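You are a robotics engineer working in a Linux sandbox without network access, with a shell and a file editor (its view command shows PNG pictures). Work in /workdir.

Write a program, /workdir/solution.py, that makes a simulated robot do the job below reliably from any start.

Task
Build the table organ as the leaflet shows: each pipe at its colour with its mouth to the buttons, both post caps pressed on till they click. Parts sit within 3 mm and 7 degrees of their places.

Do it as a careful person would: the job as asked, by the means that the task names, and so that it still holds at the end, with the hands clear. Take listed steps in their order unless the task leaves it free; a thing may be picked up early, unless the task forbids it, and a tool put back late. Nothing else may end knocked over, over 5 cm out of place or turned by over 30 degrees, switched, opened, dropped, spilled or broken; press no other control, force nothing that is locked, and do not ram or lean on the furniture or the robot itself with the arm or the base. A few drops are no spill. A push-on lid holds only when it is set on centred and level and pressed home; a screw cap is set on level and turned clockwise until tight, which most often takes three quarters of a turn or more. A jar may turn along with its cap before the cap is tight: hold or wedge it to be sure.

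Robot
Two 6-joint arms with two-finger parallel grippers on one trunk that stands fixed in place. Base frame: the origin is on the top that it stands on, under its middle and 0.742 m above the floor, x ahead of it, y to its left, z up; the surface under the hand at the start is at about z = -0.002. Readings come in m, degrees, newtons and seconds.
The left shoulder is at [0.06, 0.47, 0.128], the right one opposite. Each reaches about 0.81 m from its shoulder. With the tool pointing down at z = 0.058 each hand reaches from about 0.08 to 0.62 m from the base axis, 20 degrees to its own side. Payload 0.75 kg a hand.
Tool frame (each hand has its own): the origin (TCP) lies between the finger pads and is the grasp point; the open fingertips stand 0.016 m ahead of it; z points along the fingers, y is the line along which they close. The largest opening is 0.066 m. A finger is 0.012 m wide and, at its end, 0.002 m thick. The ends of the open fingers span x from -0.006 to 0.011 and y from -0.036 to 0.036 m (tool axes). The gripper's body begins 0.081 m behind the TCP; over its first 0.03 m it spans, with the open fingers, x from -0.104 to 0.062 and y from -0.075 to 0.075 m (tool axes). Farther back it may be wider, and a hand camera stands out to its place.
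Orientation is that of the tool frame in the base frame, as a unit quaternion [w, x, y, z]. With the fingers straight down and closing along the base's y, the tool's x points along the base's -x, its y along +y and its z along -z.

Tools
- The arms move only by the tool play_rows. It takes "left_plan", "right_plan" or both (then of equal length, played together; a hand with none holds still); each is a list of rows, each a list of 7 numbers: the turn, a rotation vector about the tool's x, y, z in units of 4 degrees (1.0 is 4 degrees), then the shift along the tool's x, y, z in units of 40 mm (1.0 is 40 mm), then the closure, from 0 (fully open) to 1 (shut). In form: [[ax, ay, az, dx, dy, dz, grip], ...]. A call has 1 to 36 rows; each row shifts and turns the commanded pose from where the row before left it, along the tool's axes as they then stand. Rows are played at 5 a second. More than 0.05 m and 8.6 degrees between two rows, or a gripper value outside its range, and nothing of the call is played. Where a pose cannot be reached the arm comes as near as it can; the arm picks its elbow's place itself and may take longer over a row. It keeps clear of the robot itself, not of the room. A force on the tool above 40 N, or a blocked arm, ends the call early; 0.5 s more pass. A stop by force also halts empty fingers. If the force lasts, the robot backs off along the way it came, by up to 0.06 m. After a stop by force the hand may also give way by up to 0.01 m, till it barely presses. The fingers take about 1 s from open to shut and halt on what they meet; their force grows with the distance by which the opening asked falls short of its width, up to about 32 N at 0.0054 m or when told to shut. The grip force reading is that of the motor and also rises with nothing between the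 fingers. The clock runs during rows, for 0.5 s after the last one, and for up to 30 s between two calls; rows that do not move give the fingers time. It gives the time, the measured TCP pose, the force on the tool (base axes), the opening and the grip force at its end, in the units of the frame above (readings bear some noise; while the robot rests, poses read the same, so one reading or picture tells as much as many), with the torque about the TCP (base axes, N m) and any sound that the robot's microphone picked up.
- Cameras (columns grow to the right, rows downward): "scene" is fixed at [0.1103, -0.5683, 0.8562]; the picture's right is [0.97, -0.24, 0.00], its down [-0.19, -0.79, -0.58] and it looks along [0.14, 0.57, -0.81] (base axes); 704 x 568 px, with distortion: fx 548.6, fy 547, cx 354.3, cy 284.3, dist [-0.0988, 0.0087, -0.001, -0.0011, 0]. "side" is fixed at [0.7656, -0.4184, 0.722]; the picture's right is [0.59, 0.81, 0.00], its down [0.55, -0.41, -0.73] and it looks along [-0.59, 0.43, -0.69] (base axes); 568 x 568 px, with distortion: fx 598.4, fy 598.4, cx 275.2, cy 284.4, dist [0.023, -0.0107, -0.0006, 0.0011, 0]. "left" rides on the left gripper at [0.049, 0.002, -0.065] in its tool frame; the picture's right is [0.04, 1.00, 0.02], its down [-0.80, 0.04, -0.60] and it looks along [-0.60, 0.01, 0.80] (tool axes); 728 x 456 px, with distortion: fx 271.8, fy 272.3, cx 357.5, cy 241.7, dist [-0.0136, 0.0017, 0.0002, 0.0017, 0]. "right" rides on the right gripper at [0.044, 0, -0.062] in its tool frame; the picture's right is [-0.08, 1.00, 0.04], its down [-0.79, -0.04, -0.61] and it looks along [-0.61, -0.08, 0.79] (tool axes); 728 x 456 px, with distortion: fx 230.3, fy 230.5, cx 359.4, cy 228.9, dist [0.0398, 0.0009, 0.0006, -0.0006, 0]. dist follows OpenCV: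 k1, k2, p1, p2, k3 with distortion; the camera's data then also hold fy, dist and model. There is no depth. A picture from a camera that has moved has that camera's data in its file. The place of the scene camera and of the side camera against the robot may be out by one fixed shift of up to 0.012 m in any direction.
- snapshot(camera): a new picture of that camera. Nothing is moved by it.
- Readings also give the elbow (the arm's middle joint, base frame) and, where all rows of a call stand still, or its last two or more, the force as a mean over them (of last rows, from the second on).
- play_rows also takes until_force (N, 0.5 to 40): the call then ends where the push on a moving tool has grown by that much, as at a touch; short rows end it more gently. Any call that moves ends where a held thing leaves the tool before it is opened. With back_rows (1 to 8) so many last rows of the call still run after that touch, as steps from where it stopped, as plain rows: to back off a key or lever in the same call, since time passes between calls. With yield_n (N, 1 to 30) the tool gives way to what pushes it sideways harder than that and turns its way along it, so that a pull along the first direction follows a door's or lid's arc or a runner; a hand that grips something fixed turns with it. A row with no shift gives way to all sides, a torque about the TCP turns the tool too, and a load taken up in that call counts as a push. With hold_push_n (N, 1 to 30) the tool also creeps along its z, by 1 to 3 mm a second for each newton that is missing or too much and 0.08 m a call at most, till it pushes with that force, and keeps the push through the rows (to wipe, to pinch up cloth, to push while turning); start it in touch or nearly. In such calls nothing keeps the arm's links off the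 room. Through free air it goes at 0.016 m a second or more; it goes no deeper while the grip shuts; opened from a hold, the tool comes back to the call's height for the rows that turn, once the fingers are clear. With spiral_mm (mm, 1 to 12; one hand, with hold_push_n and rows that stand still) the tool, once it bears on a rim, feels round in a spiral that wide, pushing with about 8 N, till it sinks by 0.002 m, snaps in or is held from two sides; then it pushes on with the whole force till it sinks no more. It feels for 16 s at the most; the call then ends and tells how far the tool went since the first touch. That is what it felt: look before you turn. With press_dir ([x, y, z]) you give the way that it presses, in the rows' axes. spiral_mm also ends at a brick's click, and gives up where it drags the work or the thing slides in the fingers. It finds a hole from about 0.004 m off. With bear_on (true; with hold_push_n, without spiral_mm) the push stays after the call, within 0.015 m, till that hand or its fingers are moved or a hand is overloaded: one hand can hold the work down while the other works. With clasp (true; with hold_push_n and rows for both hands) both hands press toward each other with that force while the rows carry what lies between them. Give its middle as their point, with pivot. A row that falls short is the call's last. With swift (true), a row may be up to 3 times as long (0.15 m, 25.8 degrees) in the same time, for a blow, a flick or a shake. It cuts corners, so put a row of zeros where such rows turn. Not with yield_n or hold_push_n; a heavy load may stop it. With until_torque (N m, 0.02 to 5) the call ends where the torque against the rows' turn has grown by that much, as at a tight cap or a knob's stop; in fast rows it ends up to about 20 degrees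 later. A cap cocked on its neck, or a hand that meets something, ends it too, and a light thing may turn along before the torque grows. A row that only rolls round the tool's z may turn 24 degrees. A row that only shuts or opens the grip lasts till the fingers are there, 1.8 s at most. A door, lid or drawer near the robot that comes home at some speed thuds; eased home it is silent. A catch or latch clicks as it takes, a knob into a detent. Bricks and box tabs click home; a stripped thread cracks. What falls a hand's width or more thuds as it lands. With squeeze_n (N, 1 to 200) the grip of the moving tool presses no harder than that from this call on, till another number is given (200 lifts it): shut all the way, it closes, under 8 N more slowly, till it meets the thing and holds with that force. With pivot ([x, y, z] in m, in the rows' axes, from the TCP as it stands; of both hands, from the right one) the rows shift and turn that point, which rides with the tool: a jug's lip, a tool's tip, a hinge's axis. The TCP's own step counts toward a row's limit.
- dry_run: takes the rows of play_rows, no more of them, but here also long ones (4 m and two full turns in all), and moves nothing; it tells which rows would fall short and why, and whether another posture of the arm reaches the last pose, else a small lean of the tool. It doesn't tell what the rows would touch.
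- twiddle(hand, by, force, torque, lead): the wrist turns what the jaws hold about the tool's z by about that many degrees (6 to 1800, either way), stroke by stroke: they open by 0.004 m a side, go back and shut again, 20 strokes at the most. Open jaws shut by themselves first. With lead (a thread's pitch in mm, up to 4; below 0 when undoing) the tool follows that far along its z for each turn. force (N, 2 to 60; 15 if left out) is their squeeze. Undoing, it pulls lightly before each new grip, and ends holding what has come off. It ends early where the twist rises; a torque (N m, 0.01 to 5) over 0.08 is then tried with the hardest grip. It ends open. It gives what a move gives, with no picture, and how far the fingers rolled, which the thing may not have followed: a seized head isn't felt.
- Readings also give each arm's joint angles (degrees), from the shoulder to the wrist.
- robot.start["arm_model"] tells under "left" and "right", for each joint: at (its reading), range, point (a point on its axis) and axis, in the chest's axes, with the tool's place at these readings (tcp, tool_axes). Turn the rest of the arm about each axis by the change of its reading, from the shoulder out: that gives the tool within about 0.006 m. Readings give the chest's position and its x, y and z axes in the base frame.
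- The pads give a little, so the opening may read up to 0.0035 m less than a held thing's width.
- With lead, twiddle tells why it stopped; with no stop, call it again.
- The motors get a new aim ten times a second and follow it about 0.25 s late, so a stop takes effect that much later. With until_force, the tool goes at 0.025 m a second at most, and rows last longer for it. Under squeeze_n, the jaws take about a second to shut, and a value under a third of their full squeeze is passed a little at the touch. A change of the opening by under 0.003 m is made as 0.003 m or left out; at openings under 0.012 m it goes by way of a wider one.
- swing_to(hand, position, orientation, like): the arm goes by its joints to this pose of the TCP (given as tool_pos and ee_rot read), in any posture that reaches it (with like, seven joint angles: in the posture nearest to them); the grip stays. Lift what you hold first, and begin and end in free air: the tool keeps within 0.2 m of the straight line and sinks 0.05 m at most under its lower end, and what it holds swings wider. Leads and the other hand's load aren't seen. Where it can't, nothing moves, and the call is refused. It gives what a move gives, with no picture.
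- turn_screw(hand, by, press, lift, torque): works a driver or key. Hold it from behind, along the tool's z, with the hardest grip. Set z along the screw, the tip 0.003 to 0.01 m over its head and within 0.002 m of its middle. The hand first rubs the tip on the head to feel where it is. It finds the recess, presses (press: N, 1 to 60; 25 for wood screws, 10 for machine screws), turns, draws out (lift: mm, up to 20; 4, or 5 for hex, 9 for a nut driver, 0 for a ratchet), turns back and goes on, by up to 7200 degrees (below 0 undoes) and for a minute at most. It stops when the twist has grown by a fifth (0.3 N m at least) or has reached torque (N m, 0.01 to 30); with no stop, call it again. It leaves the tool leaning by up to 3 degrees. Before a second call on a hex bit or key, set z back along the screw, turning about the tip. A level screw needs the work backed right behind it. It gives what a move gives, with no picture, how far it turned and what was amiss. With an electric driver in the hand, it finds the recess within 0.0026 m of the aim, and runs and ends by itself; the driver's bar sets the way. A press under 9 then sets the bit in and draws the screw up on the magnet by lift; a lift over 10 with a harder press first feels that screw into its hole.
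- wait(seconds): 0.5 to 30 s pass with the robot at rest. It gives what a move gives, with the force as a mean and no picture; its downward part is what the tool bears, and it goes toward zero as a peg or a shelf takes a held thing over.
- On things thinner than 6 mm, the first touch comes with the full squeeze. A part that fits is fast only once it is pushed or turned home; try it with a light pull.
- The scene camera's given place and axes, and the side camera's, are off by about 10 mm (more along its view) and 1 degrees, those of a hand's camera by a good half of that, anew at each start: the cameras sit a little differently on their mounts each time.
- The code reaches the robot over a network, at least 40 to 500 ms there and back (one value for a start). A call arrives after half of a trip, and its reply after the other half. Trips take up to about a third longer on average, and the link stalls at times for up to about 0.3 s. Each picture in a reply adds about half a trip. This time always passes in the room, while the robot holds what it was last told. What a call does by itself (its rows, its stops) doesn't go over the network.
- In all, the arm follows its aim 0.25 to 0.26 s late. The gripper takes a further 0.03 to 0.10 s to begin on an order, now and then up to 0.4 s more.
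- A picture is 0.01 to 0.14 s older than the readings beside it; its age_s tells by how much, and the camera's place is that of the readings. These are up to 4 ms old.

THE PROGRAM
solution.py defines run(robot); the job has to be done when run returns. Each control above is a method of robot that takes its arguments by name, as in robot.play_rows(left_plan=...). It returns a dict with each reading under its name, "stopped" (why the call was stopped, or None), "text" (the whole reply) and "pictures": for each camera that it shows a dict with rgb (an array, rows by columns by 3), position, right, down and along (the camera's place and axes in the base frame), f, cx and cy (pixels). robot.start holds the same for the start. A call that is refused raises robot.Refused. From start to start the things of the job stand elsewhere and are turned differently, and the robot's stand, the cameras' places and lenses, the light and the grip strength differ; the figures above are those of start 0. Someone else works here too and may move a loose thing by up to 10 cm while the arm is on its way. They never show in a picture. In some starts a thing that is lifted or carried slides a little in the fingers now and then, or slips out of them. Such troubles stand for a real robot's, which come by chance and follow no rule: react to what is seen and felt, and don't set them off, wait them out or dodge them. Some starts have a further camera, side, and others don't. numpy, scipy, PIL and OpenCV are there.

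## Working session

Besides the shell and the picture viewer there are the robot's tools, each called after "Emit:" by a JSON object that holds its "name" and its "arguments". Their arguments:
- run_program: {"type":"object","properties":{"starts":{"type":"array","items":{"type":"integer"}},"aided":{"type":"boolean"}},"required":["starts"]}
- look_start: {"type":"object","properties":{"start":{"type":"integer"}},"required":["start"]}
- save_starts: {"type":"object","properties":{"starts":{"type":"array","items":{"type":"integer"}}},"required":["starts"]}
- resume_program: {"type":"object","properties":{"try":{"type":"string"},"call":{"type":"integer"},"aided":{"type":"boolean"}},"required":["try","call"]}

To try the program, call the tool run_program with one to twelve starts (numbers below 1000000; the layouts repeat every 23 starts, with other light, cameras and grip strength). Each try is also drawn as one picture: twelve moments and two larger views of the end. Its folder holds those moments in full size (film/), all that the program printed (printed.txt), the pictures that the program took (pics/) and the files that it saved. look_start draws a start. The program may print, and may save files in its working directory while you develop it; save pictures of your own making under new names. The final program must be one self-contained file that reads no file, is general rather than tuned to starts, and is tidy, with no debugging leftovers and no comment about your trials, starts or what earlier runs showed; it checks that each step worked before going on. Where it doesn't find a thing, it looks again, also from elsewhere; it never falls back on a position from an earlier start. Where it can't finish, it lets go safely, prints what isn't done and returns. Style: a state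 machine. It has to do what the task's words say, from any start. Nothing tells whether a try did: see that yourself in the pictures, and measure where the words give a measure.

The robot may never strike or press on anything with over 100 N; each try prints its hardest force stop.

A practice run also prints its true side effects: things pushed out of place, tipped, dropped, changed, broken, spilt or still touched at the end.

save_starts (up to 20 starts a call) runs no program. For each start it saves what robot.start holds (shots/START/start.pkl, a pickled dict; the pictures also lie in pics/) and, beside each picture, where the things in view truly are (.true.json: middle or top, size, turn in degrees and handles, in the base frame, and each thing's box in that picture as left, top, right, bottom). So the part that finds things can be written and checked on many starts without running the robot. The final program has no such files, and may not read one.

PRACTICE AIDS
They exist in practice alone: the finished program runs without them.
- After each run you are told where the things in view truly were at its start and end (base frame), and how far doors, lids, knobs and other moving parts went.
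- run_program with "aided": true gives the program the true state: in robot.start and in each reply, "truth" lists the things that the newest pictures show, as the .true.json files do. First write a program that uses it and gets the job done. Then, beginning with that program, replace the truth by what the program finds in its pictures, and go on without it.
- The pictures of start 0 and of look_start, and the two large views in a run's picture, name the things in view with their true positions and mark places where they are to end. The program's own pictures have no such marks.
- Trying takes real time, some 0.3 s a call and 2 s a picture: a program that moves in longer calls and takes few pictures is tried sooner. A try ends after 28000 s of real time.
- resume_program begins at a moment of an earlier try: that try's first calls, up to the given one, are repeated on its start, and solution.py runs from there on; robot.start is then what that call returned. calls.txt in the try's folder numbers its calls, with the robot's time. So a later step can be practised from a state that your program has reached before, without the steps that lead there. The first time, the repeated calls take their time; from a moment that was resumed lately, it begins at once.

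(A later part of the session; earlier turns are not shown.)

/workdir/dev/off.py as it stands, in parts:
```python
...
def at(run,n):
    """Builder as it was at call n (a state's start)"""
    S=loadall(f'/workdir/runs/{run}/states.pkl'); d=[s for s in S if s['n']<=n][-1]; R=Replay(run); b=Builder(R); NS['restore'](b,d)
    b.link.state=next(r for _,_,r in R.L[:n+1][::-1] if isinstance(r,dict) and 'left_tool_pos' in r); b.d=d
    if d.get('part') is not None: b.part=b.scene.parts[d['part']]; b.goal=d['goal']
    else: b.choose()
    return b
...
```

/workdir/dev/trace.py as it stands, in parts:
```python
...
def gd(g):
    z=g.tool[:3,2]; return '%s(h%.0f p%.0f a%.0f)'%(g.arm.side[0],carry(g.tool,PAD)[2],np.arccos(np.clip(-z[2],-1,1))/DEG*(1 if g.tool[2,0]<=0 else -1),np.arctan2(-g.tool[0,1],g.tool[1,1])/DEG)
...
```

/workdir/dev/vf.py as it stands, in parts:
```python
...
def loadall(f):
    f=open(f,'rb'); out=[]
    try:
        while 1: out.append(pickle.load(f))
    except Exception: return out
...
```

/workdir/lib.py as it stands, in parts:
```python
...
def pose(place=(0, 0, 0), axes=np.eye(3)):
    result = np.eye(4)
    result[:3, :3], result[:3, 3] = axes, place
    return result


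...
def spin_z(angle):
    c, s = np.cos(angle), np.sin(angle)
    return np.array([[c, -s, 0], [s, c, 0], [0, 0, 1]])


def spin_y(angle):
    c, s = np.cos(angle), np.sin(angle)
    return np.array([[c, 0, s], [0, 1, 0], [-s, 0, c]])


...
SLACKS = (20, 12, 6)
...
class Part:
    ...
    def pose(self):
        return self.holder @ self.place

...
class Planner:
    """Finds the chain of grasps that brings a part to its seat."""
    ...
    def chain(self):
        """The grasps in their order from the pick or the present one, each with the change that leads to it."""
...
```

View /workdir/tmp/m.png

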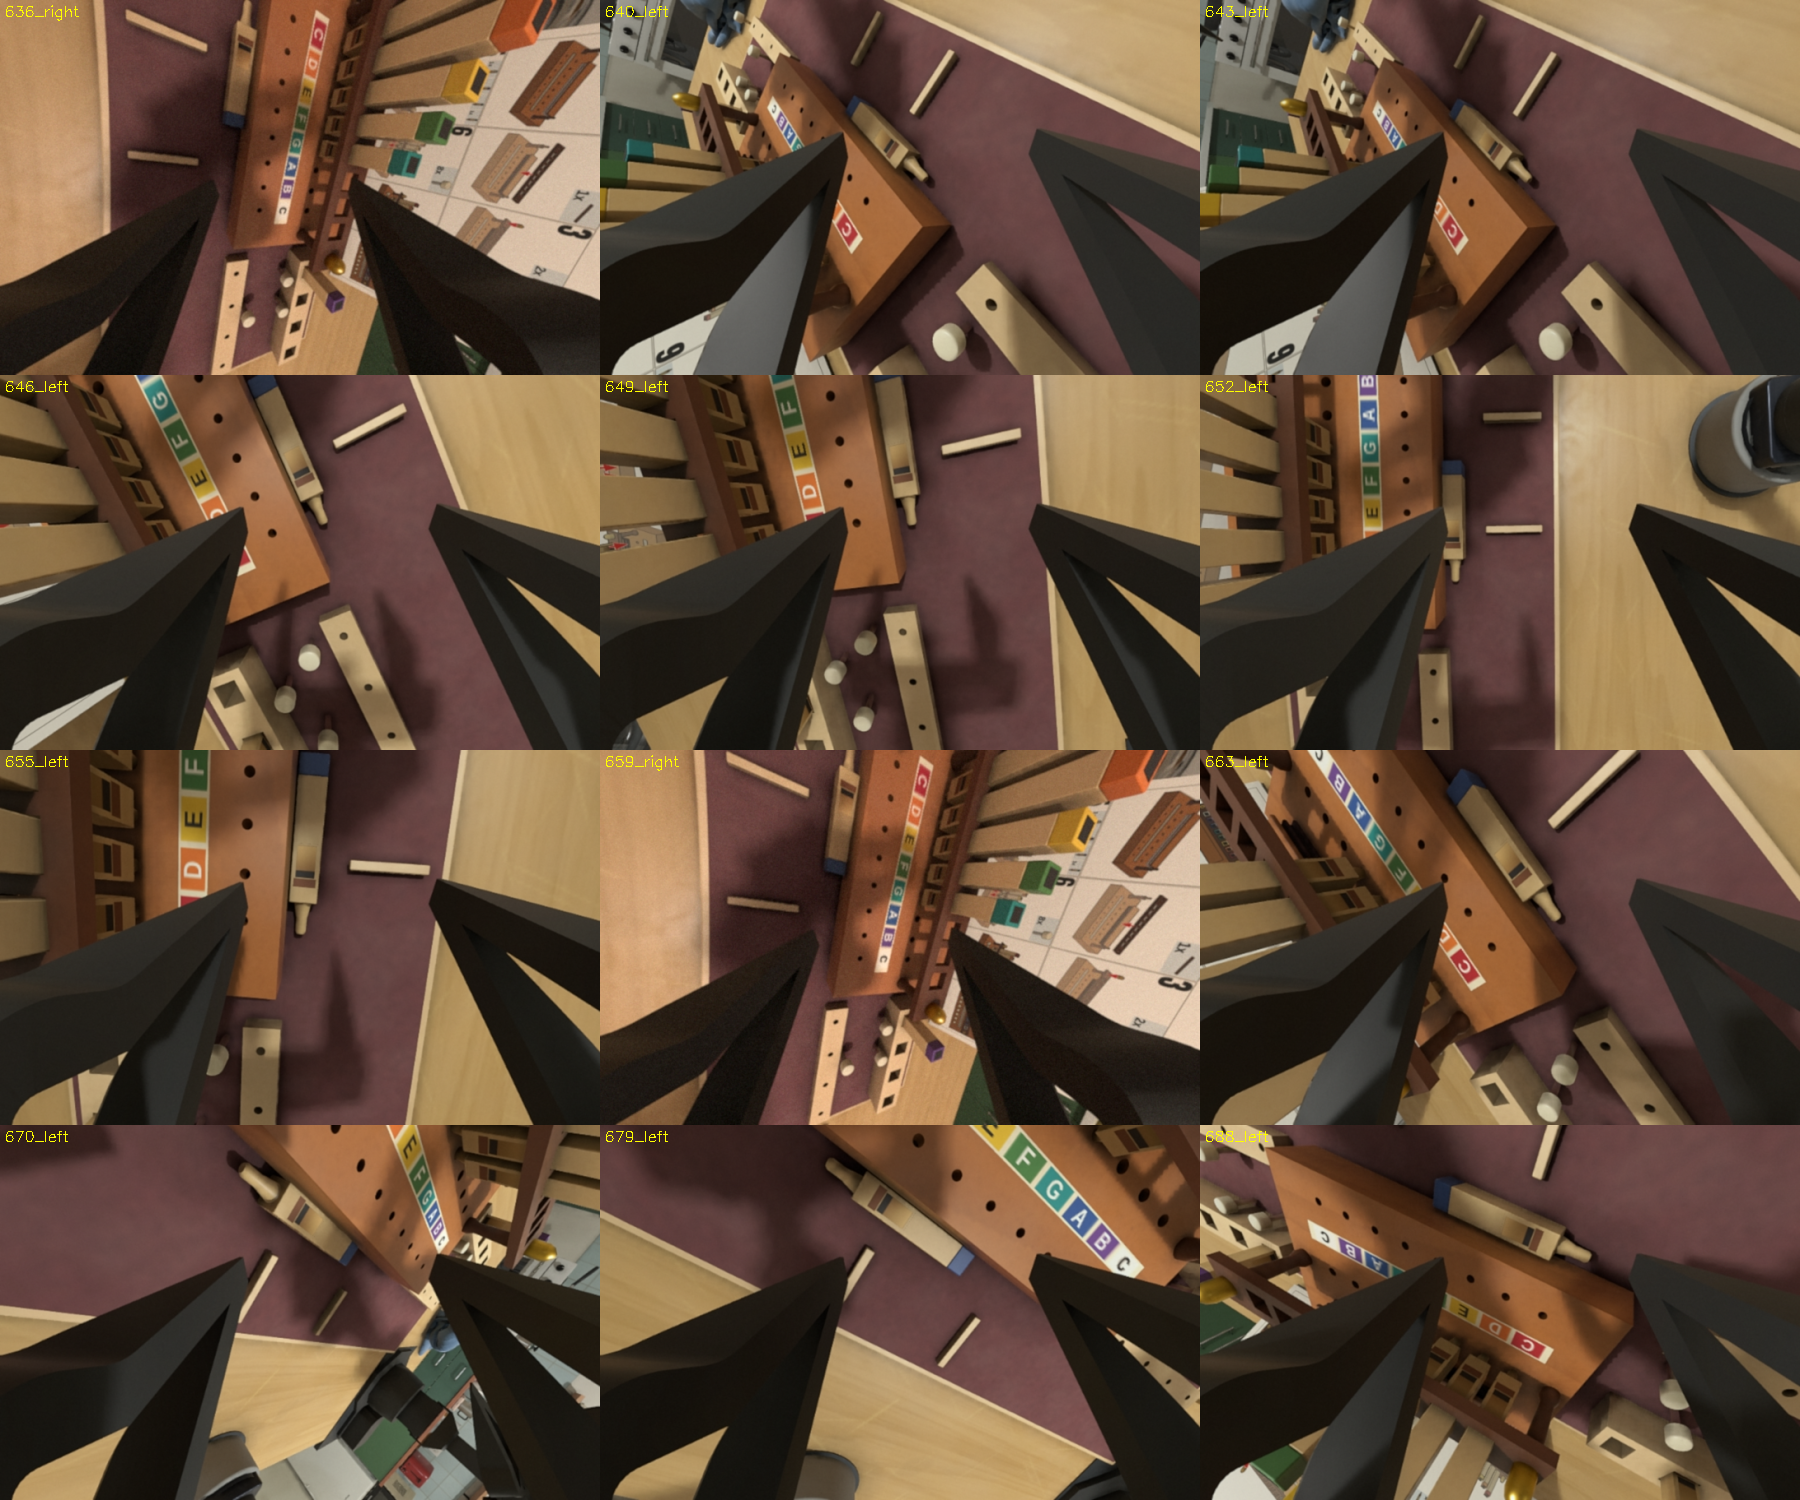

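```bash
cd /workdir && cat dev/drop.py dev/rec.py dev/trace.py dev/mock.py dev/ed.py; cat sb lg; cat dev/tools.py | head -80
```

```text
# practice only: lets go of carried parts at random moments to exercise the recovery states
_main=main
def main(robot):
    rng=np.random.default_rng(int(abs(robot.start['left_tool_pos'][0])*1e4)+globals().get('SEED',0))
    span_={'rack':35,'cap':70,'pipe':420,'button':300}
    due={k:sorted(rng.integers(globals().get('FROM',2),span_[k]*globals().get('SPAN',1),DROPS.count(k[0]))) for k in span_}; count=dict.fromkeys(span_,0); arms={}
    init=Arm.__init__
    def init2(s,link,side): init(s,link,side); arms[side]=s
    Arm.__init__=init2
    call=Link.call
    def call2(s,control,**k):
        if control=='play_rows' and len(k)==1:
            (key,rows),=k.items(); arm=arms[key[:-5]]; p=arm.load
            if p and rows[0][6]==1 and np.abs(np.array(rows)[:,:6]).max()>0:
                n=due[p.kind][0]-count[p.kind] if due[p.kind] else 99; count[p.kind]+=len(rows)
                if n<len(rows):
                    due[p.kind].pop(0); g=1-(p.shape.width+4)/66
                    call(s,control,**{key:rows[:max(n,1)]})
                    log('DROP',p.name,'at',carry(inverse(B[0].scene.chest),p.middle)/B[0].scene.scale,p.pose[:3,2])
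                    call(s,control,**{key:[[0]*6+[g]]*3}); call(s,control,**{key:[[0]*6+[1]]*2})
                    return 'the held thing left the tool'
        return call(s,control,**k)
    Link.call=call2
    B=[]; wrap(Builder,'work',before=B.append)
    _main(robot)
import pickle, traceback, time, sys
LOG=[]
def log(*a):
    s=' '.join(np.array2string(x,precision=2,suppress_small=True,max_line_width=250) if isinstance(x,np.ndarray) else ('%.2f'%x if isinstance(x,(float,np.floating)) else str(x)) for x in a)
    s='%4d %6.1f p%-3d %s'%(Rec.n,Rec.t,Rec.pics,s)
    with open('log.txt','a') as f: f.write(s+'\n')
class Rec:
    n=0; t=0.0; pics=0; truth=None
    def __init__(s,robot):
        s.robot=robot; s.start=robot.start; s.Refused=robot.Refused; s.f=None if type(robot).__name__ in ('Replay','Mock') else open('calls.pkl','wb'); s.dump(('start',{},robot.start)); Rec.truth=robot.start.get('truth')
    def dump(s,e):
        if s.f is None: return
        r=e[2]
        if isinstance(r,dict) and r.get('pictures'):
            r=dict(r); r['pictures']={k:dict(p,rgb=None,png=cv2.imencode('.png',np.asarray(p['rgb']))[1].tobytes()) for k,p in r['pictures'].items()}
        pickle.dump((e[0],e[1],r),s.f); s.f.flush()
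    def __getattr__(s,name):
        def call(**k):
            Rec.n+=1
            if Rec.t>globals().get('TMAX',1e9): raise RuntimeError('time up')
            try: r=getattr(s.robot,name)(**k)
            except s.Refused as e:
                s.dump((name,k,str(e))); log('REFUSED',name,e); raise
            s.dump((name,k,r)); Rec.t=r.get('time_s') or Rec.t; Rec.pics+=name=='snapshot'; Rec.truth=r.get('truth') or Rec.truth
            if r.get('stopped'): log('STOPPED',name,r['stopped'])
            extra=[l for l in r['text'].split('\n') if not l.startswith(('left','right','chest','time_s'))]
            if extra and name!='snapshot': log('TEXT',name,' | '.join(extra)[:300])
            return r
        return call
def run(robot):
    t=time.process_time()
    try: main(Rec(robot))
    except Exception: log(traceback.format_exc()); print(traceback.format_exc()[-300:])
    log('cpu',time.process_time()-t)
def wrap(cls,name,after=None,before=None):
    f=getattr(cls,name)
    def g(*a,**k):
        b=before(*a,**k) if before else None
        try: r=f(*a,**k)
        except Setback as e:
            if not hasattr(e,'seen'): e.seen=1; log('SETBACK',name,e)
            raise
        if after: after(r,b,*a,**k)
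        return r
    g.__name__=name; setattr(cls,name,g)
def tw(f): t=twist_of(f); return np.r_[t[:3],t[3:]/DEG]
def gd(g):
    z=g.tool[:3,2]; return '%s(h%.0f p%.0f a%.0f)'%(g.arm.side[0],carry(g.tool,PAD)[2],np.arccos(np.clip(-z[2],-1,1))/DEG*(1 if g.tool[2,0]<=0 else -1),np.arctan2(-g.tool[0,1],g.tool[1,1])/DEG)
FITS=open('fits.pkl','wb'); STATES=open('states.pkl','wb')
def keep(tag,part,view,frame,support,scene): pickle.dump((tag,part.name,view.p,frame,support,np.float32(scene.solids([part]))),FITS); FITS.flush()
def snapstate(b):
    sc=b.scene; ix=lambda L,o:None if o is None else L.index(o)
    return dict(n=Rec.n,pics=Rec.pics,chest=sc.chest,slide=sc.slide,scale=sc.scale,pockets=sc.unknown_pockets,order=b.calibration.order,
      arms=[{k:(v if k!='palette' else {n:[np.median(s,0)] for n,s in v.items()}) if k!='lags' else v[-40:] for k,v in a.__dict__.items() if k not in('link','load','camera_skin')} for a in b.arms],
      parts=[(p.place,ix(b.arms,p.carrier),p.seat and p.seat.name,p.votes) for p in sc.parts],seat=b.seat and b.seat.name,last=b.last_seen,part=ix(sc.parts,b.part),goal=b.goal,homes={x.name:x.home for x in b.seats})
def restore(b,d):
    sc=b.scene; sc.chest,sc.scale,sc.unknown_pockets,b.calibration.order=d['chest'],d['scale'],d.get('pockets',[]),d['order']; b.calibration.count=lambda arm:12; sc.slide=d.get('slide',np.eye(4))
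    for a,e in zip(b.arms,d['arms']): a.__dict__.update(e)
    sc.furnish(); b.seats=kit_seats(sc,d['order']); b.last_seen=sc.at(0,0,0)
    for p,(pl,c,s,v) in zip(sc.parts,d['parts']):
        p.place,p.votes=pl,v
        if c is not None: p.carrier=b.arms[c]; p.pass_to(p.carrier); b.part=p
        if s is not None: p.seat=next(x for x in b.seats if x.name==s) if isinstance(s,str) else b.seats[s]; p.seat.part=p
    b.seat=next((x for x in b.seats if x.name==d['seat']),None) if 'seat' in d else next(x for x in b.seats if not x.part)
    for x in b.seats: x.home=d.get('homes',{}).get(x.name,True if x.part else x.home)
    if d.get('last') is not None: b.last_seen=d['last']
def enter(name):
    def f(b):
        if b.seats: pickle.dump(dict(snapstate(b),state=name),STATES); STATES.flush()
        if name!='choose': log('STATE',name,b.seat and b.seat.name,'cpu %.0f'%time.process_time())
    return f
for n in ('calibrate','survey','choose','find','pick','plan','hand_over','put_aside','lay_down','present','lower','press_home','release','inspect','recover','finish','review'):
    if hasattr(Builder,n): wrap(Builder,n,before=enter(n))
def loc(s,f): return carry(inverse(s.scene.chest),f[:3,3])/s.scene.scale
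wrap(Crew,'snap',lambda r,b,*a:setattr(r,'p',Rec.pics))
wrap(Crew,'study_chest',lambda r,b,s,arm,*a:log('cal',arm.side,s.calibration.count(arm),np.vstack(s.calibration.misses()).std(),s.scene.chest[:3,3],s.scene.scale*100,arm.offsets/DEG,arm.mount_error[:3]))
wrap(Planner,'chain',lambda r,b,s:log('chain',*[(c.__name__+' ' if c else '')+gd(g) for g,c in r]))
wrap(Hands,'spot',lambda r,b,s,p,v,u,*a:log('spot',p.name,u,*((loc(s,p.pose).round(),p.pose[:3,2],p.votes if p.kind=='pipe' else '') if r else ('NO',))))
def _sight(r,b,s,p,v,*a): keep('sight',p,v,r.pose,r.support,s.scene); log('  sight',p.name,v.arm.side[0],v.p,r.support,r.count,r.change*r.spreads/leeway(1,1))
wrap(Hands,'sight',_sight)
def _conf(r,b,s,p,v): keep('confirm',p,v,p.pose,r,s.scene); log('confirm',r,p.middle-b[0],turn_of(p.pose@inverse(b[1]))/DEG,loc(s,p.pose))
wrap(Hands,'confirm',_conf,lambda s,p,v:(p.middle,p.pose))
def rel(seat,f):
    e=inverse(seat.frame)@f; return np.r_[carry(e,seat.lead)-seat.lead-seat.entry*Z,e[:2,2]/DEG,(np.arctan2(e[1,0]-e[0,1],e[0,0]+e[1,1])/DEG+90)%180-90]
def _meas(r,b,s,p,v,lm=None):
    seat=p.seat or s.seat
    if lm and r: log('measure','own' if v.arm is p.carrier else v.arm.side[0],rel(seat,p.pose),'d',(rel(seat,p.holder@p.clues[v.arm][0])-rel(seat,p.pose))[:3],'doubt',norm(p.doubt(seat.lead)))
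    elif not r: log('measure',v.arm.side,'FAILED')
wrap(Hands,'measure',_meas)
wrap(Arm,'line',lambda r,b,s,goal,*a,**k:log('  line',s.side[0],'%.0f'%norm((goal-b)[:3,3]),'err(tool)',tw(inverse(goal)@s.tool)),lambda s,*a,**k:s.tool)
wrap(Hands,'seek_mouth',lambda r,b,s,p,e:p.kind=='pipe' and log('mouth',r,b,p.votes),lambda s,p,e:p.votes.copy())
wrap(Scene,'shift',lambda r,b,s,m:log('board',tw(inverse(b)@s.chest)),lambda s,m:s.chest)
wrap(Arm,'feel',lambda r,b,s:log('feel moved',(s.tool-b)[:3,3],r),lambda s:s.tool)
FORCES=[]
wrap(Arm,'play',lambda r,b,s,c:FORCES.append(s.link.state[s.side+'_force']))
wrap(Arm,'press',lambda r,b,s,f:log('press',r,len(FORCES),max(FORCES,key=lambda f:f[2]),'moved',(s.tool-b)[:3,3]),lambda s,*a:FORCES.clear() or s.tool)
wrap(Arm,'travel',lambda r,b,s,c:log('  travel',s.side[0],len(c),(c[-1]/DEG).round(),'err',(s.tool-s.forward(c[-1]))[:3,3]))
wrap(Arm,'set_fingers',lambda r,b,s,o:o==0 and log('grip',s.side[0],s.opening))
def main(robot):
    b=Builder(robot)
    if 'RESUME' in globals():
        import base64,zlib
        restore(b,pickle.loads(zlib.decompress(base64.b64decode(RESUME)))); b.calibrate=b.choose
    if 'ORDER' in globals():
        ch=b.choose
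        def choose(): b.seats.sort(key=lambda s:ORDER.index(s.kind[0]) if s.kind[0] in ORDER else 9); [setattr(s,'steps',999) for s in b.seats if s.kind[0] not in ORDER or s.name in globals().get('SKIP','')]; return ch()
        b.choose=choose
        if 'RESUME' in globals(): b.calibrate=choose
    if 'PAT' in globals(): Builder.PATIENCE=PAT
    b.work()
import sys,pickle,json,runpy,os,cv2,numpy as np
def load(run):
    f=open(f'/workdir/runs/{run}/calls.pkl','rb'); out=[]
    try:
        while 1: out.append(pickle.load(f))
    except Exception: return out
def decode(r):
    if r.get('pictures'): r=dict(r,pictures={k:dict(p,rgb=cv2.imdecode(np.frombuffer(p['png'],np.uint8),1)) for k,p in r['pictures'].items()})
    return r
class End(BaseException): pass
class Replay:
    class Refused(Exception): pass
    def __init__(s,run): s.L=load(run); s.start=decode(s.L[0][2]); s.i=0
    def __getattr__(s,name):
        def call(**k):
            if name=='wait' and s.i==0 and s.L[1][0]!='wait': return s.start
            s.i+=1
            if s.i>=len(s.L) or s.L[s.i][0]!=name: raise End(s.i,name)
            r=s.L[s.i][2]
            if isinstance(r,str): raise s.Refused(r)
            return decode(r)
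        return call
def sub(f,a,b,n=1):
    import glob
    f=glob.glob('/workdir/src/'+f+'*')[0] if f[0].isdigit() else f
    s=open(f).read(); assert s.count(a)>=1,(f,a); assert n!=1 or s.count(a)==1,(f,a,s.count(a)); open(f,'w').write(s.replace(a,b))
def put(f,name,text):
    """replace the def/class of this name by text"""
    import glob,re
    f=glob.glob('/workdir/src/'+f+'*')[0] if f[0].isdigit() else f
    L=open(f).read().split('\n'); hits=[i for i,l in enumerate(L) if re.match(r'\s*(def|class) '+name+r'\b',l)]; assert len(hits)==1,(name,hits)
    i=hits[0]; ind=len(L[i])-len(L[i].lstrip()); j=i+1
    while j<len(L) and (not L[j].strip() or len(L[j])-len(L[j].lstrip())>ind): j+=1
    while not L[j-1].strip(): j-=1
    if not text:
        while L[i-1].strip().startswith('@'): i-=1
        while j<len(L)-1 and not L[j].strip(): j+=1
    open(f,'w').write('\n'.join(L[:i]+(text.strip('\n').split('\n') if text else [])+L[j:]))
#!/bin/bash
# sb run... : setbacks only
for r in "$@"; do echo "== $r $(tail -1 runs/$r/log.txt | awk '{print $1,$2,$4,$5}') $(tail -1 runs/$r/printed.txt)"; grep -E "SETBACK|DROP|Error" runs/$r/log.txt | awk '{$2="";$3="";print}' | cut -c1-120; grep STOPPED runs/$r/log.txt | grep -v "it sank" | awk '{$2="";$3="";print}' | cut -c1-160; done
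#!/bin/bash
# lg run from to [pattern to drop]
awk -v a=${2:-0} -v b=${3:-99999} '$1>=a && $1<=b' runs/$1/log.txt | grep -Ev "${4:-travel|  sight}" | sed -E 's/^ *([0-9]+) +[0-9.]+ /\1 /; s/  +/ /g; s/\[ /[/g; s/ \]/]/g; s/([0-9]\.[0-9])[0-9]([] ])/\1\2/g' | cut -c1-170
import sys,os; sys.path[:0]=['/workdir','/workdir/dev']
os.environ['OPENBLAS_NUM_THREADS']='1'
from lib import *
import lib,pickle,time
from mock import *
from mont import mont
np.set_printoptions(precision=2,suppress=True,linewidth=220)
def getcal(c): return (c.scene.chest,c.scene.scale,[(a.offsets,a.mount_error) for a in c.arms])
def setcal(c,v):
    c.scene.chest,c.scene.scale=v[:2]
    for a,o in zip(c.arms,v[2]): a.offsets,a.mount_error=o
class Run:
    def __init__(s,run):
        s.run=run; r=Replay(run); s.c=Crew(r); s.L=r.L; s.truth=r.start.get('truth'); s.shots=[]; st=r.start
        for i,(n,k,rep) in enumerate(r.L):
            if isinstance(rep,str): continue
            if 'left_tool_pos' in rep: st=rep
            if n=='snapshot': s.shots.append((st,k['camera'],rep,i))
        f=f'/workdir/runs/{run}/cal.pkl'
        if os.path.exists(f): setcal(s.c,pickle.load(open(f,'rb')))
    def view(s,p):
        st,cam,rep,i=s.shots[p-1]; s.c.link.state=st
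        v=View(s.c.arms[cam=='right'],decode(rep)['pictures'][cam],s.c.scene); v.p=p; return v
    def savecal(s): pickle.dump(getcal(s.c),open(f'/workdir/runs/{s.run}/cal.pkl','wb'))
def draw(view,items,half=None,size=360,centre=None):
    P=[]
    for shape,f,screens in items:
        p,_=shape.edges(f,view.eye); P.append(view.project(p[view.shows(p,screens)]))
    A=P[0] if P else []
    if half and centre is None: centre=view.project(carry(items[0][1],Z*(25 if items[0][0].length>60 else 8)))
    if centre is None: centre=(A.min(0)+A.max(0))/2 if len(A) else np.array([364,228])
    if half is None: half=np.ptp(A,axis=0).max()/2+12 if len(A) else 300
    z=size/(2*half); M=np.array([[z,0,size/2-z*centre[0]],[0,z,size/2-z*centre[1]]])
    I=cv2.warpAffine(np.ascontiguousarray(view.rgb[...,::-1]),M,(size,size),flags=cv2.INTER_CUBIC); I=(255*(I/255.)**.75).astype(np.uint8)
    for k,p in enumerate(P):
        for q in p*z+M[:,2]: cv2.circle(I,tuple((q*8).round().astype(int)),6,[(0,255,0),(255,255,0),(255,0,255)][k%3],-1,cv2.LINE_AA,3)
    return I
def truthparts(r,truth=None):
    sc=r.c.scene; out=[]; kit=kit_parts(sc.scale)
    for t in truth or r.truth:
        n=t['name'].split()[0]; kind='pipe' if n in PIPES else 'rack' if 'rack' in t['name'] else 'button' if 'button' in t['name'] else 'cap' if 'cap' in t['name'] else None
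        if not kind: continue
        p=next(p for p in kit if p.kind==kind and p.place is None and (kind!='pipe' or p.colour==n))
        p.place=pose(1e3*np.array(t['centre']),spin_z((t['yaw']+90)*DEG))@pose(-p.shape.middle); p.tilt=t['tilt']; out.append(p)
    return out
def sideview(v,frame,half,zs,s,ppm=8):
    """picture laid on the plane through the frame's z axis that faces the camera"""
    e=carry(inverse(frame),v.eye); a=unit(np.cross(Z,e)); us=np.arange(-half,half+1e-6,1/ppm); ws=np.arange(zs[1],zs[0]-1e-6,-1/ppm)
    P=carry(frame,s*(ws[:,None,None]*Z+us[None,:,None]*a)); I=cv2.remap(np.ascontiguousarray(v.rgb[...,::-1]),v.project(P).astype(np.float32),None,cv2.INTER_CUBIC); I=(255*(I/255.)**.7).astype(np.uint8)
    for z in range(int(zs[0])//5*5,int(zs[1]),5): y=int((zs[1]-z)*ppm); cv2.line(I,(0,y),(8,y),(0,255,255)); cv2.putText(I,str(z),(9,y+4),0,.35,(0,255,255))
    for u in range(-int(half)//5*5,int(half)+1,5): x=int((u+half)*ppm); cv2.line(I,(x,0),(x,8),(0,255,255))
    cv2.putText(I,'el%d d%d'%(np.arcsin(unit(e-Z*np.mean(zs))[2])/DEG,norm(e-Z*np.mean(zs))),(30,24),0,.45,(0,255,255)); return I
```

```bash
cd /workdir && cat src/65_find.py; cat dev/off.py | head -60
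```

```text
# ---------------------------------------------------------------- finding loose parts

BLOB_SIZES = 1.4 * 1.5 ** np.arange(7)
FIELD = np.array([(-400, -560, -60), (200, 560, 200)])


def plausible(scene, part, points, screens, upright):
    """Whether the badge of a part at rest can be at these points."""
    local, gaps = carry(inverse(scene.mat), points), screens.gaps(points)
    inside = np.all((local > FIELD[0]) & (local < FIELD[1]), 1) & (gaps > 4)
    inside &= (local[:, 0] < 100 * scene.scale) | (np.abs(local[:, 1]) > 330 * scene.scale)
    if upright:
        return inside & (np.abs(points[:, 2] - scene.ground(points) - part.badge[2]) < (8 if part.round else 15))
    if part.round:
        return inside & (np.minimum(screens.gaps(points - 9 * Z), screens.gaps(points - 16 * Z)) < 1)
    return inside & (gaps < 90)


def badge_places(scene, part, views, screens, upright):
    """Places where the views agree on a patch of the part's colour and size, the likeliest first."""
    layers, points, far = [], [np.zeros((1, 3))], 410 if part.round else 520
    for view in views:
        mask = view.mask(part.colour)
        for badge in scene.badges(part, alike=True):
            if view.depth(badge) > 30:
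                radius = int(7 * view.focal[0] / view.depth(badge))
                cv2.circle(mask, (view.project(badge) / 2).astype(int).tolist(), radius, 0, -1)
        layers.append(np.array([blurred(mask, size) - blurred(mask, 2.2 * size) for size in BLOB_SIZES]))
        best = layers[-1].max(0)
        peaks = np.argwhere((best == cv2.dilate(best, np.ones((9, 9)))) & (best > 0.15))
        if len(peaks):
            rays = view.rays(2 * peaks[np.argsort(-best[tuple(peaks.T)])[:25], ::-1] + 0.5)
            points.append(np.vstack(view.eye + np.geomspace(50, far, 160)[:, None, None] * rays))
    points = np.vstack(points)
    points = points[plausible(scene, part, points, screens, upright)]
    sums, counts = np.zeros(len(points)), np.ones(len(points))
    for view, layer in zip(views, layers):
        shown = view.shows(points, screens) & (norm(points - view.eye) < far)
        columns, rows = (view.project(points[shown]) / 2 + 0.25).astype(int).T
        sizes = 2.6 * view.focal[0] / view.depth(points[shown])
        sums[shown] += layer[np.abs(np.log(sizes[:, None] / BLOB_SIZES)).argmin(1), rows, columns]
        counts[shown] += 1
    scores = sums / counts
    while len(scores) and scores.max() > 0.12:
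        point = points[scores.argmax()]
        yield point
        scores[norm(points - point) < 20] = 0


def resting_poses(scene, part, badge, upright):
    """The ways in which a part can stand, or else lie, with its badge at this place."""
    azimuths = np.arange(0, 360, 12 if part.kind == "pipe" else 30) * DEG + turn_of(scene.mat)[2]
    height, leans = badge[2] - scene.ground(badge), []
    if part.round or -14 < height - part.badge[2] < 18:
        leans += [(azimuth, 0.0) for azimuth in (azimuths[:8] if part.kind == "pipe" else [0.0])]
    if not upright and part.round:
        leans += [(0.0, np.pi)] + [(azimuth, (90 if part.kind == "cap" else 85) * DEG) for azimuth in azimuths]
    if not upright and part.kind == "pipe" and height < 90:
        for azimuth in azimuths:
            rise = badge[2] - 8 - scene.ground(badge - 0.7 * part.badge[2] * heading(azimuth))
            leans.append((azimuth, np.pi / 2))
            if abs(rise) > 12:
                leans.append((azimuth, np.arccos(min(rise / part.badge[2], 1))))
    return [pose(badge, spin_z(azimuth) @ spin_y(lean)) @ pose(-part.badge) for azimuth, lean in leans]


def patch_middle(part, view):
    """The middle of the patch of a part's colour next to where its badge is expected."""
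    badge, mask = carry(part.pose, part.badge), view.mask(part.colour)
    rings = lathe([(13 * share ** 0.5, 0) for share in np.linspace(0.03, 1, 12)], 24)
    pixel, disc = view.project(badge), np.vstack(rings)[:, :2] * view.focal[0] / max(view.depth(badge), 30)
    for _ in range(8):
        pixel = pixel + np.average(disc, 0, view.sample(mask, pixel + disc) + 0.02)
    return pixel


def tumbled_poses(scene, part, view):
    """The ways in which a small part can rest with its badge where this view shows its colour."""
    pixel = patch_middle(part, view)
    badge = view.eye + view.rays(pixel)[0] * norm(carry(part.pose, part.badge) - view.eye)
    levels = scene.ground(badge) + np.array([part.shape.width / 2, part.badge[2]])[:1 if part.kind == "cap" else 2]
    badges = [badge] + [view.on_level(pixel, level)[0] for level in levels if abs(level - badge[2]) > 4]
    return [frame for near in badges if norm(near - badge) < 45 for frame in resting_poses(scene, part, near, False)]


def on_post(scene, frame):
    """A pose of the rack, shifted by the least that puts one of its ends on a post."""
    ends = scene.scale * POST_Y * np.array([Y, -Y])
    shifts = np.vstack(carry(scene.chest, ends)[:, None] - carry(frame, ends)) * (1, 1, 0)
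    return pose(min(shifts, key=norm)) @ frame


def rack_poses(scene, part, views):
    """Where the rack's outline fits the views best, lying flat on the mat, on the chest or on a post."""
    xs, ys = (np.arange(*FIELD[:, n], 2.5) for n in range(2))
    top, found = part.shape.points[part.shape.points[:, 2] > part.shape.length - 0.1], []
    for level in (MAT_LEVEL + 8, MAT_LEVEL, 0, POST_SHOULDER - 14, POST_SHOULDER + 4):
        frame = scene.chest @ pose(scene.scale * level * Z)
        plans = [view.plan(frame @ pose(part.shape.length * Z), xs, ys) for view in views]
        edges = sum(valid * np.minimum(norm(np.dstack(np.gradient(np.log(colours + 12), axis=(0, 1)))), 0.25)
                    for colours, valid in plans) / (0.5 + sum(valid for _, valid in plans))
        edges = blurred(edges, 0.5) - blurred(edges, 3)
        for yaw in np.arange(-90, 90, 2) * DEG:
            cells = np.round((top @ spin_z(yaw).T)[:, :2] / 2.5).astype(int)
            half = np.abs(cells).max(0) + 4
            drawing = np.zeros(2 * half + 1)
            drawing[tuple((cells + half).T)] = 0.2
            score, cell = best_match(edges, blurred(drawing, 0.8) - blurred(drawing, 3))
            guess = frame @ pose((*(FIELD[0, :2] + 2.5 * cell), 0), spin_z(yaw))
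            found.append((score, on_post(scene, guess) if level > 0 else guess))
    return [guess for _, guess in sorted(found, key=lambda entry: -entry[0])[:5]]


def nearest_views(views, points, screens, count=3):
    shares = [view.shows(points, screens).mean() / norm(view.eye - points.mean(0)) for view in views]
    return [views[n] for n in np.argsort(shares)[::-1][:count] if shares[n] > 0]


def coloured_share(part, frame, views, screens, colour=None):
    """How much of the part's badge has its colour, or a given one, in these views."""
    if part.kind == "rack":
        return 0.5
    points, seen = carry(frame, part.badge + skin(column(8 if part.kind == "pipe" else 4, (-4, 4)), 4)), [0.0] * 2
    for view in views:
        shares = view.sample(np.float32(view.colours[colour or part.colour]), view.project(points))
        seen += list(shares[view.shows(points, screens)])
    return np.mean(seen)


def colour_lead(part, frame, views, screens):
    """By how much a part's own colour on its badge outweighs that of any part that it might be taken for."""
    rivals = {"rack": (), "cap": ["white"], "button": ["brass"], "pipe": set(PIPES) - {part.colour, "white"}}[part.kind]
    shares = [coloured_share(part, frame, views, screens, colour) for colour in (part.colour, *rivals)]
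    return shares[0] - max(shares[1:], default=0)


def evidence(part, frame, support, views, screens):
    """How well outline and colour together bear out a pose."""
    lead = colour_lead(part, frame, views, screens)
    return (support + 0.2 * lead) * (lead > 0.15) * (support > part.sure - (0.07 if part.round else 0.15))


def best_fit(part, guesses, views, screens, rng):
    """The best of the guesses as the first view shows it, and its support in all of them."""
    def fitted(guess, view):
        spreads = leeway(3.5, 7 if part.kind == "cap" else 4)
        return Fit(part.shape, guess, pose(carry(guess, part.badge)), spreads, view, screens).search(rng).refine()

    fits, rated = [fitted(guess, view) for guess in guesses for view in views[:1]], []
    fits = [fit for fit in fits if fit.count * len(views) > 20 and fit.view.scene.bears(part, fit.pose)]
    for fit in sorted(fits, key=lambda fit: -fit.support)[:5]:
        each = [fit] + [fitted(fit.pose, view) for view in views[1:]]
        rated.append((fit.pose, np.average([one.support for one in each], weights=[one.count + 1 for one in each])))
    return max(rated, key=lambda entry: entry[1], default=(np.eye(4), 0.0))


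def candidates(scene, part, views, screens, upright):
    """Places where the part may be, each with the poses that it may have there."""
    if part.kind == "rack":
        yield from ((carry(guess, part.shape.skin), [guess] * 3) for guess in rack_poses(scene, part, views))
        return
    badges = list(itertools.islice(badge_places(scene, part, views, screens, upright), 15 if upright else 6))
    if part.kind == "pipe":
        toes = [scene.at(x, y, MAT_LEVEL) for x, y in POCKETS]
        leads = np.array([colour_lead(part, pose(toe), views, screens) for toe in toes])
        badges = [toes[n] + part.badge for n in np.argsort(-leads) if leads[n] > 0.05] + badges
    for badge in badges:
        yield badge + 7 * part.round * np.array([X, Y, Z, -X, -Y, -Z]), resting_poses(scene, part, badge, upright)


def detect(scene, part, views, upright, ruled_out, rng):
    """The pose of a loose part that these views show, or None."""
    screens, taken = Obstacles(scene.solids([part])), [*scene.badges(part, alike=False), *ruled_out]
    best, most = None, 0.58
    for points, guesses in candidates(scene, part, views, screens, upright):
        nearest = nearest_views(views, points, screens)
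        frame, support = best_fit(part, guesses, nearest, screens, rng)
        score = evidence(part, frame, support, nearest, screens)
        body = carry(frame, np.linspace(part.shape.middle, part.badge, 5))
        if score > most and screens.gaps(body).mean() > 2 and all(norm(body[-1] - badge) > 17 for badge in taken):
            best, most = frame, score + 0.03
            if score > (0.85 if part.kind == "rack" else 0.73) or part.kind == "pipe":
                break
    return best


def mouth_points(scene, frame, face):
    """Three points on a face of a pipe where its mouth would be and three above, and the way that it faces."""
    side = frame @ turn(face * np.pi / 2 * Z)
    points = [(-10, y, MOUTH + z) for z in (0.4, 10) for y in (-3.5, 0, 3.5)]
    return carry(side, scene.scale * np.array(points)), -side[:3, 0]


def over_rim(scene, points):
    """The points, raised a little where the rim of a pocket would only just seem to hide them."""
    return points + np.clip(scene.chest[2, 3] + 2 - points[:, 2:], 0, 9) * Z


def mouth_shade(scene, frame, face, view):
    """How bright the darkest slot near a mouth's place is, against the wood above it and beside it."""
    grid = [[(-10, y, MOUTH + z) for y in (-4, 0, 4, -8.5, 8.5)] for z in range(-9, 12)]
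    pixels = view.project(carry(frame @ turn(face * np.pi / 2 * Z), scene.scale * np.array(grid)))
    shades = view.sample(view.rgb, pixels).mean(-1) + 1
    bands = shades[:-2] + shades[1:-1] + shades[2:]
    slots = bands[:-7, :3].max(1)
    return np.min(slots / bands[7:, :3].mean(1) + slots / bands[:-7, 3:].mean(1)) / 2


def note_mouth(scene, part, frame, view, screens):
    """Adds what a view shows of the four faces of a pipe to the votes on where its mouth is."""
    for face in range(4):
        points, facing = mouth_points(scene, frame, face)
        way = view.eye - points[1]
        if facing @ unit(way) > 0.25 and view.shows(over_rim(scene, points), screens).all():
            weight = facing @ unit(way) * (150 / norm(way)) * (3 if part.carrier else 1)
            vote = weight * np.clip((0.68 - mouth_shade(scene, frame, face, view)) / 0.18, -1, 1)
            part.votes[face] = np.clip(part.votes[face] + vote, -6, 6)
from vf import *
def trace_ns():
    ns=dict(lib.__dict__); s=open('/workdir/dev/trace.py').read()
    exec(s[s.index('def tw'):s.index('FITS=')]+s[s.index('def restore'):s.index('def enter')],ns); return ns
NS=trace_ns(); gd=NS['gd']; tw=NS['tw']
def at(run,n):
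    """Builder as it was at call n (a state's start)"""
    S=loadall(f'/workdir/runs/{run}/states.pkl'); d=[s for s in S if s['n']<=n][-1]; R=Replay(run); b=Builder(R); NS['restore'](b,d)
    b.link.state=next(r for _,_,r in R.L[:n+1][::-1] if isinstance(r,dict) and 'left_tool_pos' in r); b.d=d
    if d.get('part') is not None: b.part=b.scene.parts[d['part']]; b.goal=d['goal']
    else: b.choose()
    return b
def loc(b,p): return (carry(inverse(b.scene.chest),p)/b.scene.scale).round()
```

```bash
cd /workdir && ls runs | sed 's/_.*//' | uniq -c | tr '\n' ' '; ls runs/029*/states.pkl runs/030*/states.pkl 2>/dev/null | head -30; cat > tmp/lane.py <<'E'
from off import *
import sys
run=sys.argv[1]
S=loadall(f'/workdir/runs/{run}/states.pkl'); d=[s for s in S if s['state']=='pick' and 'pipe' in (s['seat'] or '')][-4]
b=at(run,d['n']); sc=b.scene; p=b.part; print(p.name,sc.scale,b.seat.name)
for y,sense in ((50,1),(0,-1),(-90,1)):
  row=[]
  for gap in (0,10,13,16,18,20):
    p.pose=sc.chest@pose(sc.scale*np.array([-104-gap,y,-34]),spin_z(sense*np.pi/2)@spin_y(np.pi/2))@pose(-p.shape.middle)
    r='-'
    for p.slack in SLACKS:
        try: c=Planner(sc,p,b.seat).chain(); r='%d:%s'%(p.slack,gd(c[0][0])); break
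        except NoWay: pass
    row.append(f'{gap}={r}')
  print(y,sense,row)
E

```

```text
      1 002       1 003       1 004       3 005       3 006       1 007       1 008       1 009       1 010       8 011       1 012       3 013       2 014       1 015       6 016       1 017      12 018       8 019       6 020       5 021      10 022       8 023       3 024      12 025       1 026       5 027       4 028      10 029       6 030      12 031       1 032      12 033      12 034      12 035 runs/029_start73/states.pkl
runs/029_start74/states.pkl
runs/029_start75/states.pkl
runs/029_start76/states.pkl
runs/029_start77/states.pkl
runs/029_start78/states.pkl
runs/029_start79/states.pkl
runs/029_start80/states.pkl
runs/029_start86/states.pkl
runs/029_start88/states.pkl
runs/030_start92/states.pkl
runs/030_start93/states.pkl
runs/030_start94/states.pkl
runs/030_start95/states.pkl
runs/030_start96/states.pkl
runs/030_start97/states.pkl
```

```bash
cd /workdir && time ./py tmp/lane.py 030_start92; ./py tmp/lane.py 030_start95; grep -h "DROP" runs/0*/log.txt | wc -l; grep -l "cannot be taken" runs/0*/printed.txt | tr '\n' ' '; cat dev/res.py
```

```text
57
runs/018_start0/printed.txt runs/018_start5/printed.txt runs/018_start6/printed.txt runs/020_start12/printed.txt runs/020_start13/printed.txt runs/020_start14/printed.txt runs/020_start16/printed.txt runs/020_start17/printed.txt runs/020_start18/printed.txt runs/021_start12/printed.txt runs/021_start13/printed.txt runs/021_start18/printed.txt runs/022_start41/printed.txt runs/022_start42/printed.txt runs/025_start63/printed.txt runs/029_start80/printed.txt runs/029_start88/printed.txt runs/030_start93/printed.txt runs/031_start102/printed.txt runs/035_start129/printed.txt # res.py run [call] -> lists states or prints RESUME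 arg
from vf import *
import base64,zlib
S=loadall(f'/workdir/runs/{sys.argv[1]}/states.pkl')
if len(sys.argv)<3: print(' '.join(f"{s['n']}:{s['state']}" for s in S if s['state']!='choose'))
else:
    d=[s for s in S if s['n']==int(sys.argv[2])][-1]; print("RESUME='%s'"%base64.b64encode(zlib.compress(pickle.dumps(d))).decode())Traceback (most recent call last):
  File "/workdir/tmp/lane.py", line 4, in <module>
    S=loadall(f'/workdir/runs/{run}/states.pkl'); d=[s for s in S if s['state']=='pick' and 'pipe' in (s['seat'] or '')][-4]
                                                    ~~~~~~~~~~~~~~~~~~~~~~~~~~~~~~~~~~~~~~~~~~~~~~~~~~~~~~~~~~~~~~~~~~~~^^^^
IndexError: list index out of range

real	0m0.885s
user	0m0.464s
sys	0m0.150s
Traceback (most recent call last):
  File "/workdir/tmp/lane.py", line 4, in <module>
    S=loadall(f'/workdir/runs/{run}/states.pkl'); d=[s for s in S if s['state']=='pick' and 'pipe' in (s['seat'] or '')][-4]
                                                    ~~~~~~~~~~~~~~~~~~~~~~~~~~~~~~~~~~~~~~~~~~~~~~~~~~~~~~~~~~~~~~~~~~~~^^^^
IndexError: list index out of range
```

```bash
cd /workdir && time ./py tmp/lane.py 029_start74; ./py tmp/lane.py 029_start77; for r in runs/02[2-9]*/ runs/03[0-1]*/; do t=$(tail -1 $r/printed.txt); [ "$t" != "The organ is built." ] && echo "$r ${t:0:100}"; done; grep -h "DROP.*pipe" runs/0*/log.txt | cut -c18-90
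```

```text
teal pipe 0.9807666063747681 teal pipe
50 1 ['0=-', '10=-', '13=-', '16=-', '18=-', '20=-']
0 -1 ['0=-', '10=-', '13=-', '16=-', '18=-', '20=-']
-90 1 ['0=-', '10=-', '13=-', '16=-', '18=-', '20=-']
blue pipe 0.9528934011033278 blue pipe
50 1 ['0=-', '10=-', '13=-', '16=-', '18=-', '20=-']
0 -1 ['0=-', '10=-', '13=-', '16=-', '18=-', '20=-']
-90 1 ['0=-', '10=-', '13=-', '16=-', '18=-', '20=-']
runs/022_start26/ 
runs/022_start41/ Not done: button 8
runs/024_start29/ Not done: button 4, button 3, button 2, button 1, button 5, button 6, button 7, button 8
runs/024_start31/ Not done: yellow pipe, button 4, button 3, button 2, button 1, button 5, button 6, button 7, button 
runs/024_start48/ Not done: button 4, button 3, button 2, button 1, button 5, button 6, button 7, button 8
runs/025_start63/ 
runs/026_start63/ Not done: left cap, right cap, green pipe, yellow pipe, orange pipe, red pipe, teal pipe, blue pipe,
runs/027_start12/ Not done: left cap, right cap, green pipe, yellow pipe, orange pipe, red pipe, teal pipe, blue pipe,
runs/027_start37/ Not done: left cap, right cap, green pipe, yellow pipe, orange pipe, red pipe, teal pipe, blue pipe,
runs/027_start42/ Not done: left cap, right cap, green pipe, yellow pipe, orange pipe, red pipe, teal pipe, blue pipe,
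runs/027_start46/ Not done: left cap, right cap, green pipe, yellow pipe, orange pipe, red pipe, teal pipe, blue pipe,
runs/027_start63/ Not done: left cap, right cap, green pipe, yellow pipe, orange pipe, red pipe, teal pipe, blue pipe,
runs/028_start69/ Not done: left cap, right cap, green pipe, yellow pipe, orange pipe, red pipe, teal pipe, blue pipe,
runs/028_start70/ Not done: left cap, right cap, green pipe, yellow pipe, orange pipe, red pipe, teal pipe, blue pipe,
runs/028_start71/ Not done: left cap, right cap, green pipe, yellow pipe, orange pipe, red pipe, teal pipe, blue pipe,
runs/028_start72/ Not done: left cap, right cap, green pipe, yellow pipe, orange pipe, red pipe, teal pipe, blue pipe,
runs/030_start92/ Not done: left cap, right cap, green pipe, yellow pipe, orange pipe, red pipe, teal pipe, blue pipe,
runs/030_start93/ Not done: rack, left cap, right cap, green pipe, yellow pipe, orange pipe, red pipe, teal pipe, blue
runs/030_start94/ Not done: left cap, right cap, green pipe, yellow pipe, orange pipe, red pipe, teal pipe, blue pipe,
runs/030_start95/ Not done: left cap, right cap, green pipe, yellow pipe, orange pipe, red pipe, teal pipe, blue pipe,
runs/030_start96/ Not done: left cap, right cap, green pipe, yellow pipe, orange pipe, red pipe, teal pipe, blue pipe,
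runs/030_start97/ Not done: left cap, right cap, green pipe, yellow pipe, orange pipe, red pipe, teal pipe, blue pipe,
runs/031_start102/ Not done: left cap, button 8
DROP green pipe at [ -1.    15.56 157.62] [-0.   -0.01  1.  ]
DROP orange pipe at [ 37.16 372.55 166.09] [ 0.   -0.01  1.  ]
DROP orange pipe at [ -19.55 -179.08  209.38] [ 0.45 -0.    0.89]
DROP purple pipe at [ 31.59 378.71  24.08] [ 0.02 -0.    1.  ]
DROP green pipe at [-138.94 -146.77   46.89] [-0.03 -0.02  1.  ]
DROP green pipe at [  4.47  12.49 132.56] [-0.04  0.02  1.  ]
DROP green pipe at [  0.53  13.99 116.56] [ 0. -0.  1.]
DROP red pipe at [  32.08 -262.93   92.51] [-0.   -0.01  1.  ]
DROP orange pipe at [ -0.3   71.81 135.01] [-0.   -0.01  1.  ]
DROP red pipe at [  1.19 102.96 150.08] [ 0.   -0.01  1.  ]
DROP red pipe at [  0.2  101.31 108.45] [-0. -0.  1.]
DROP blue pipe at [ 40.62 374.94  27.75] [ 0.   -0.01  1.  ]
DROP green pipe at [  0.72  12.36 156.54] [-0.    0.01  1.  ]
DROP orange pipe at [ 57.91 264.01 193.4 ] [-0.48  0.13  0.87]
DROP orange pipe at [   7.68 -197.74  207.82] [ 0.19 -0.51  0.84]
DROP purple pipe at [-205.89  -20.58  169.83] [ 0.56 -0.3   0.77]
DROP orange pipe at [  83.89 -183.28  209.8 ] [-0.53 -0.31  0.78]
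DROP orange pipe at [-0.19 71.36 89.74] [0.   0.01 1.  ]
DROP orange pipe at [  0.33  72.87 137.48] [ 0. -0.  1.]
DROP orange pipe at [  0.19  73.2  130.01] [ 0.01 -0.    1.  ]
DROP green pipe at [-91.07   8.77  63.77] [0.6  0.52 0.61]
DROP green pipe at [ -1.3   14.24 139.71] [-0.  0.  1.]
real	0m31.033s
user	0m29.614s
sys	0m0.148s
```

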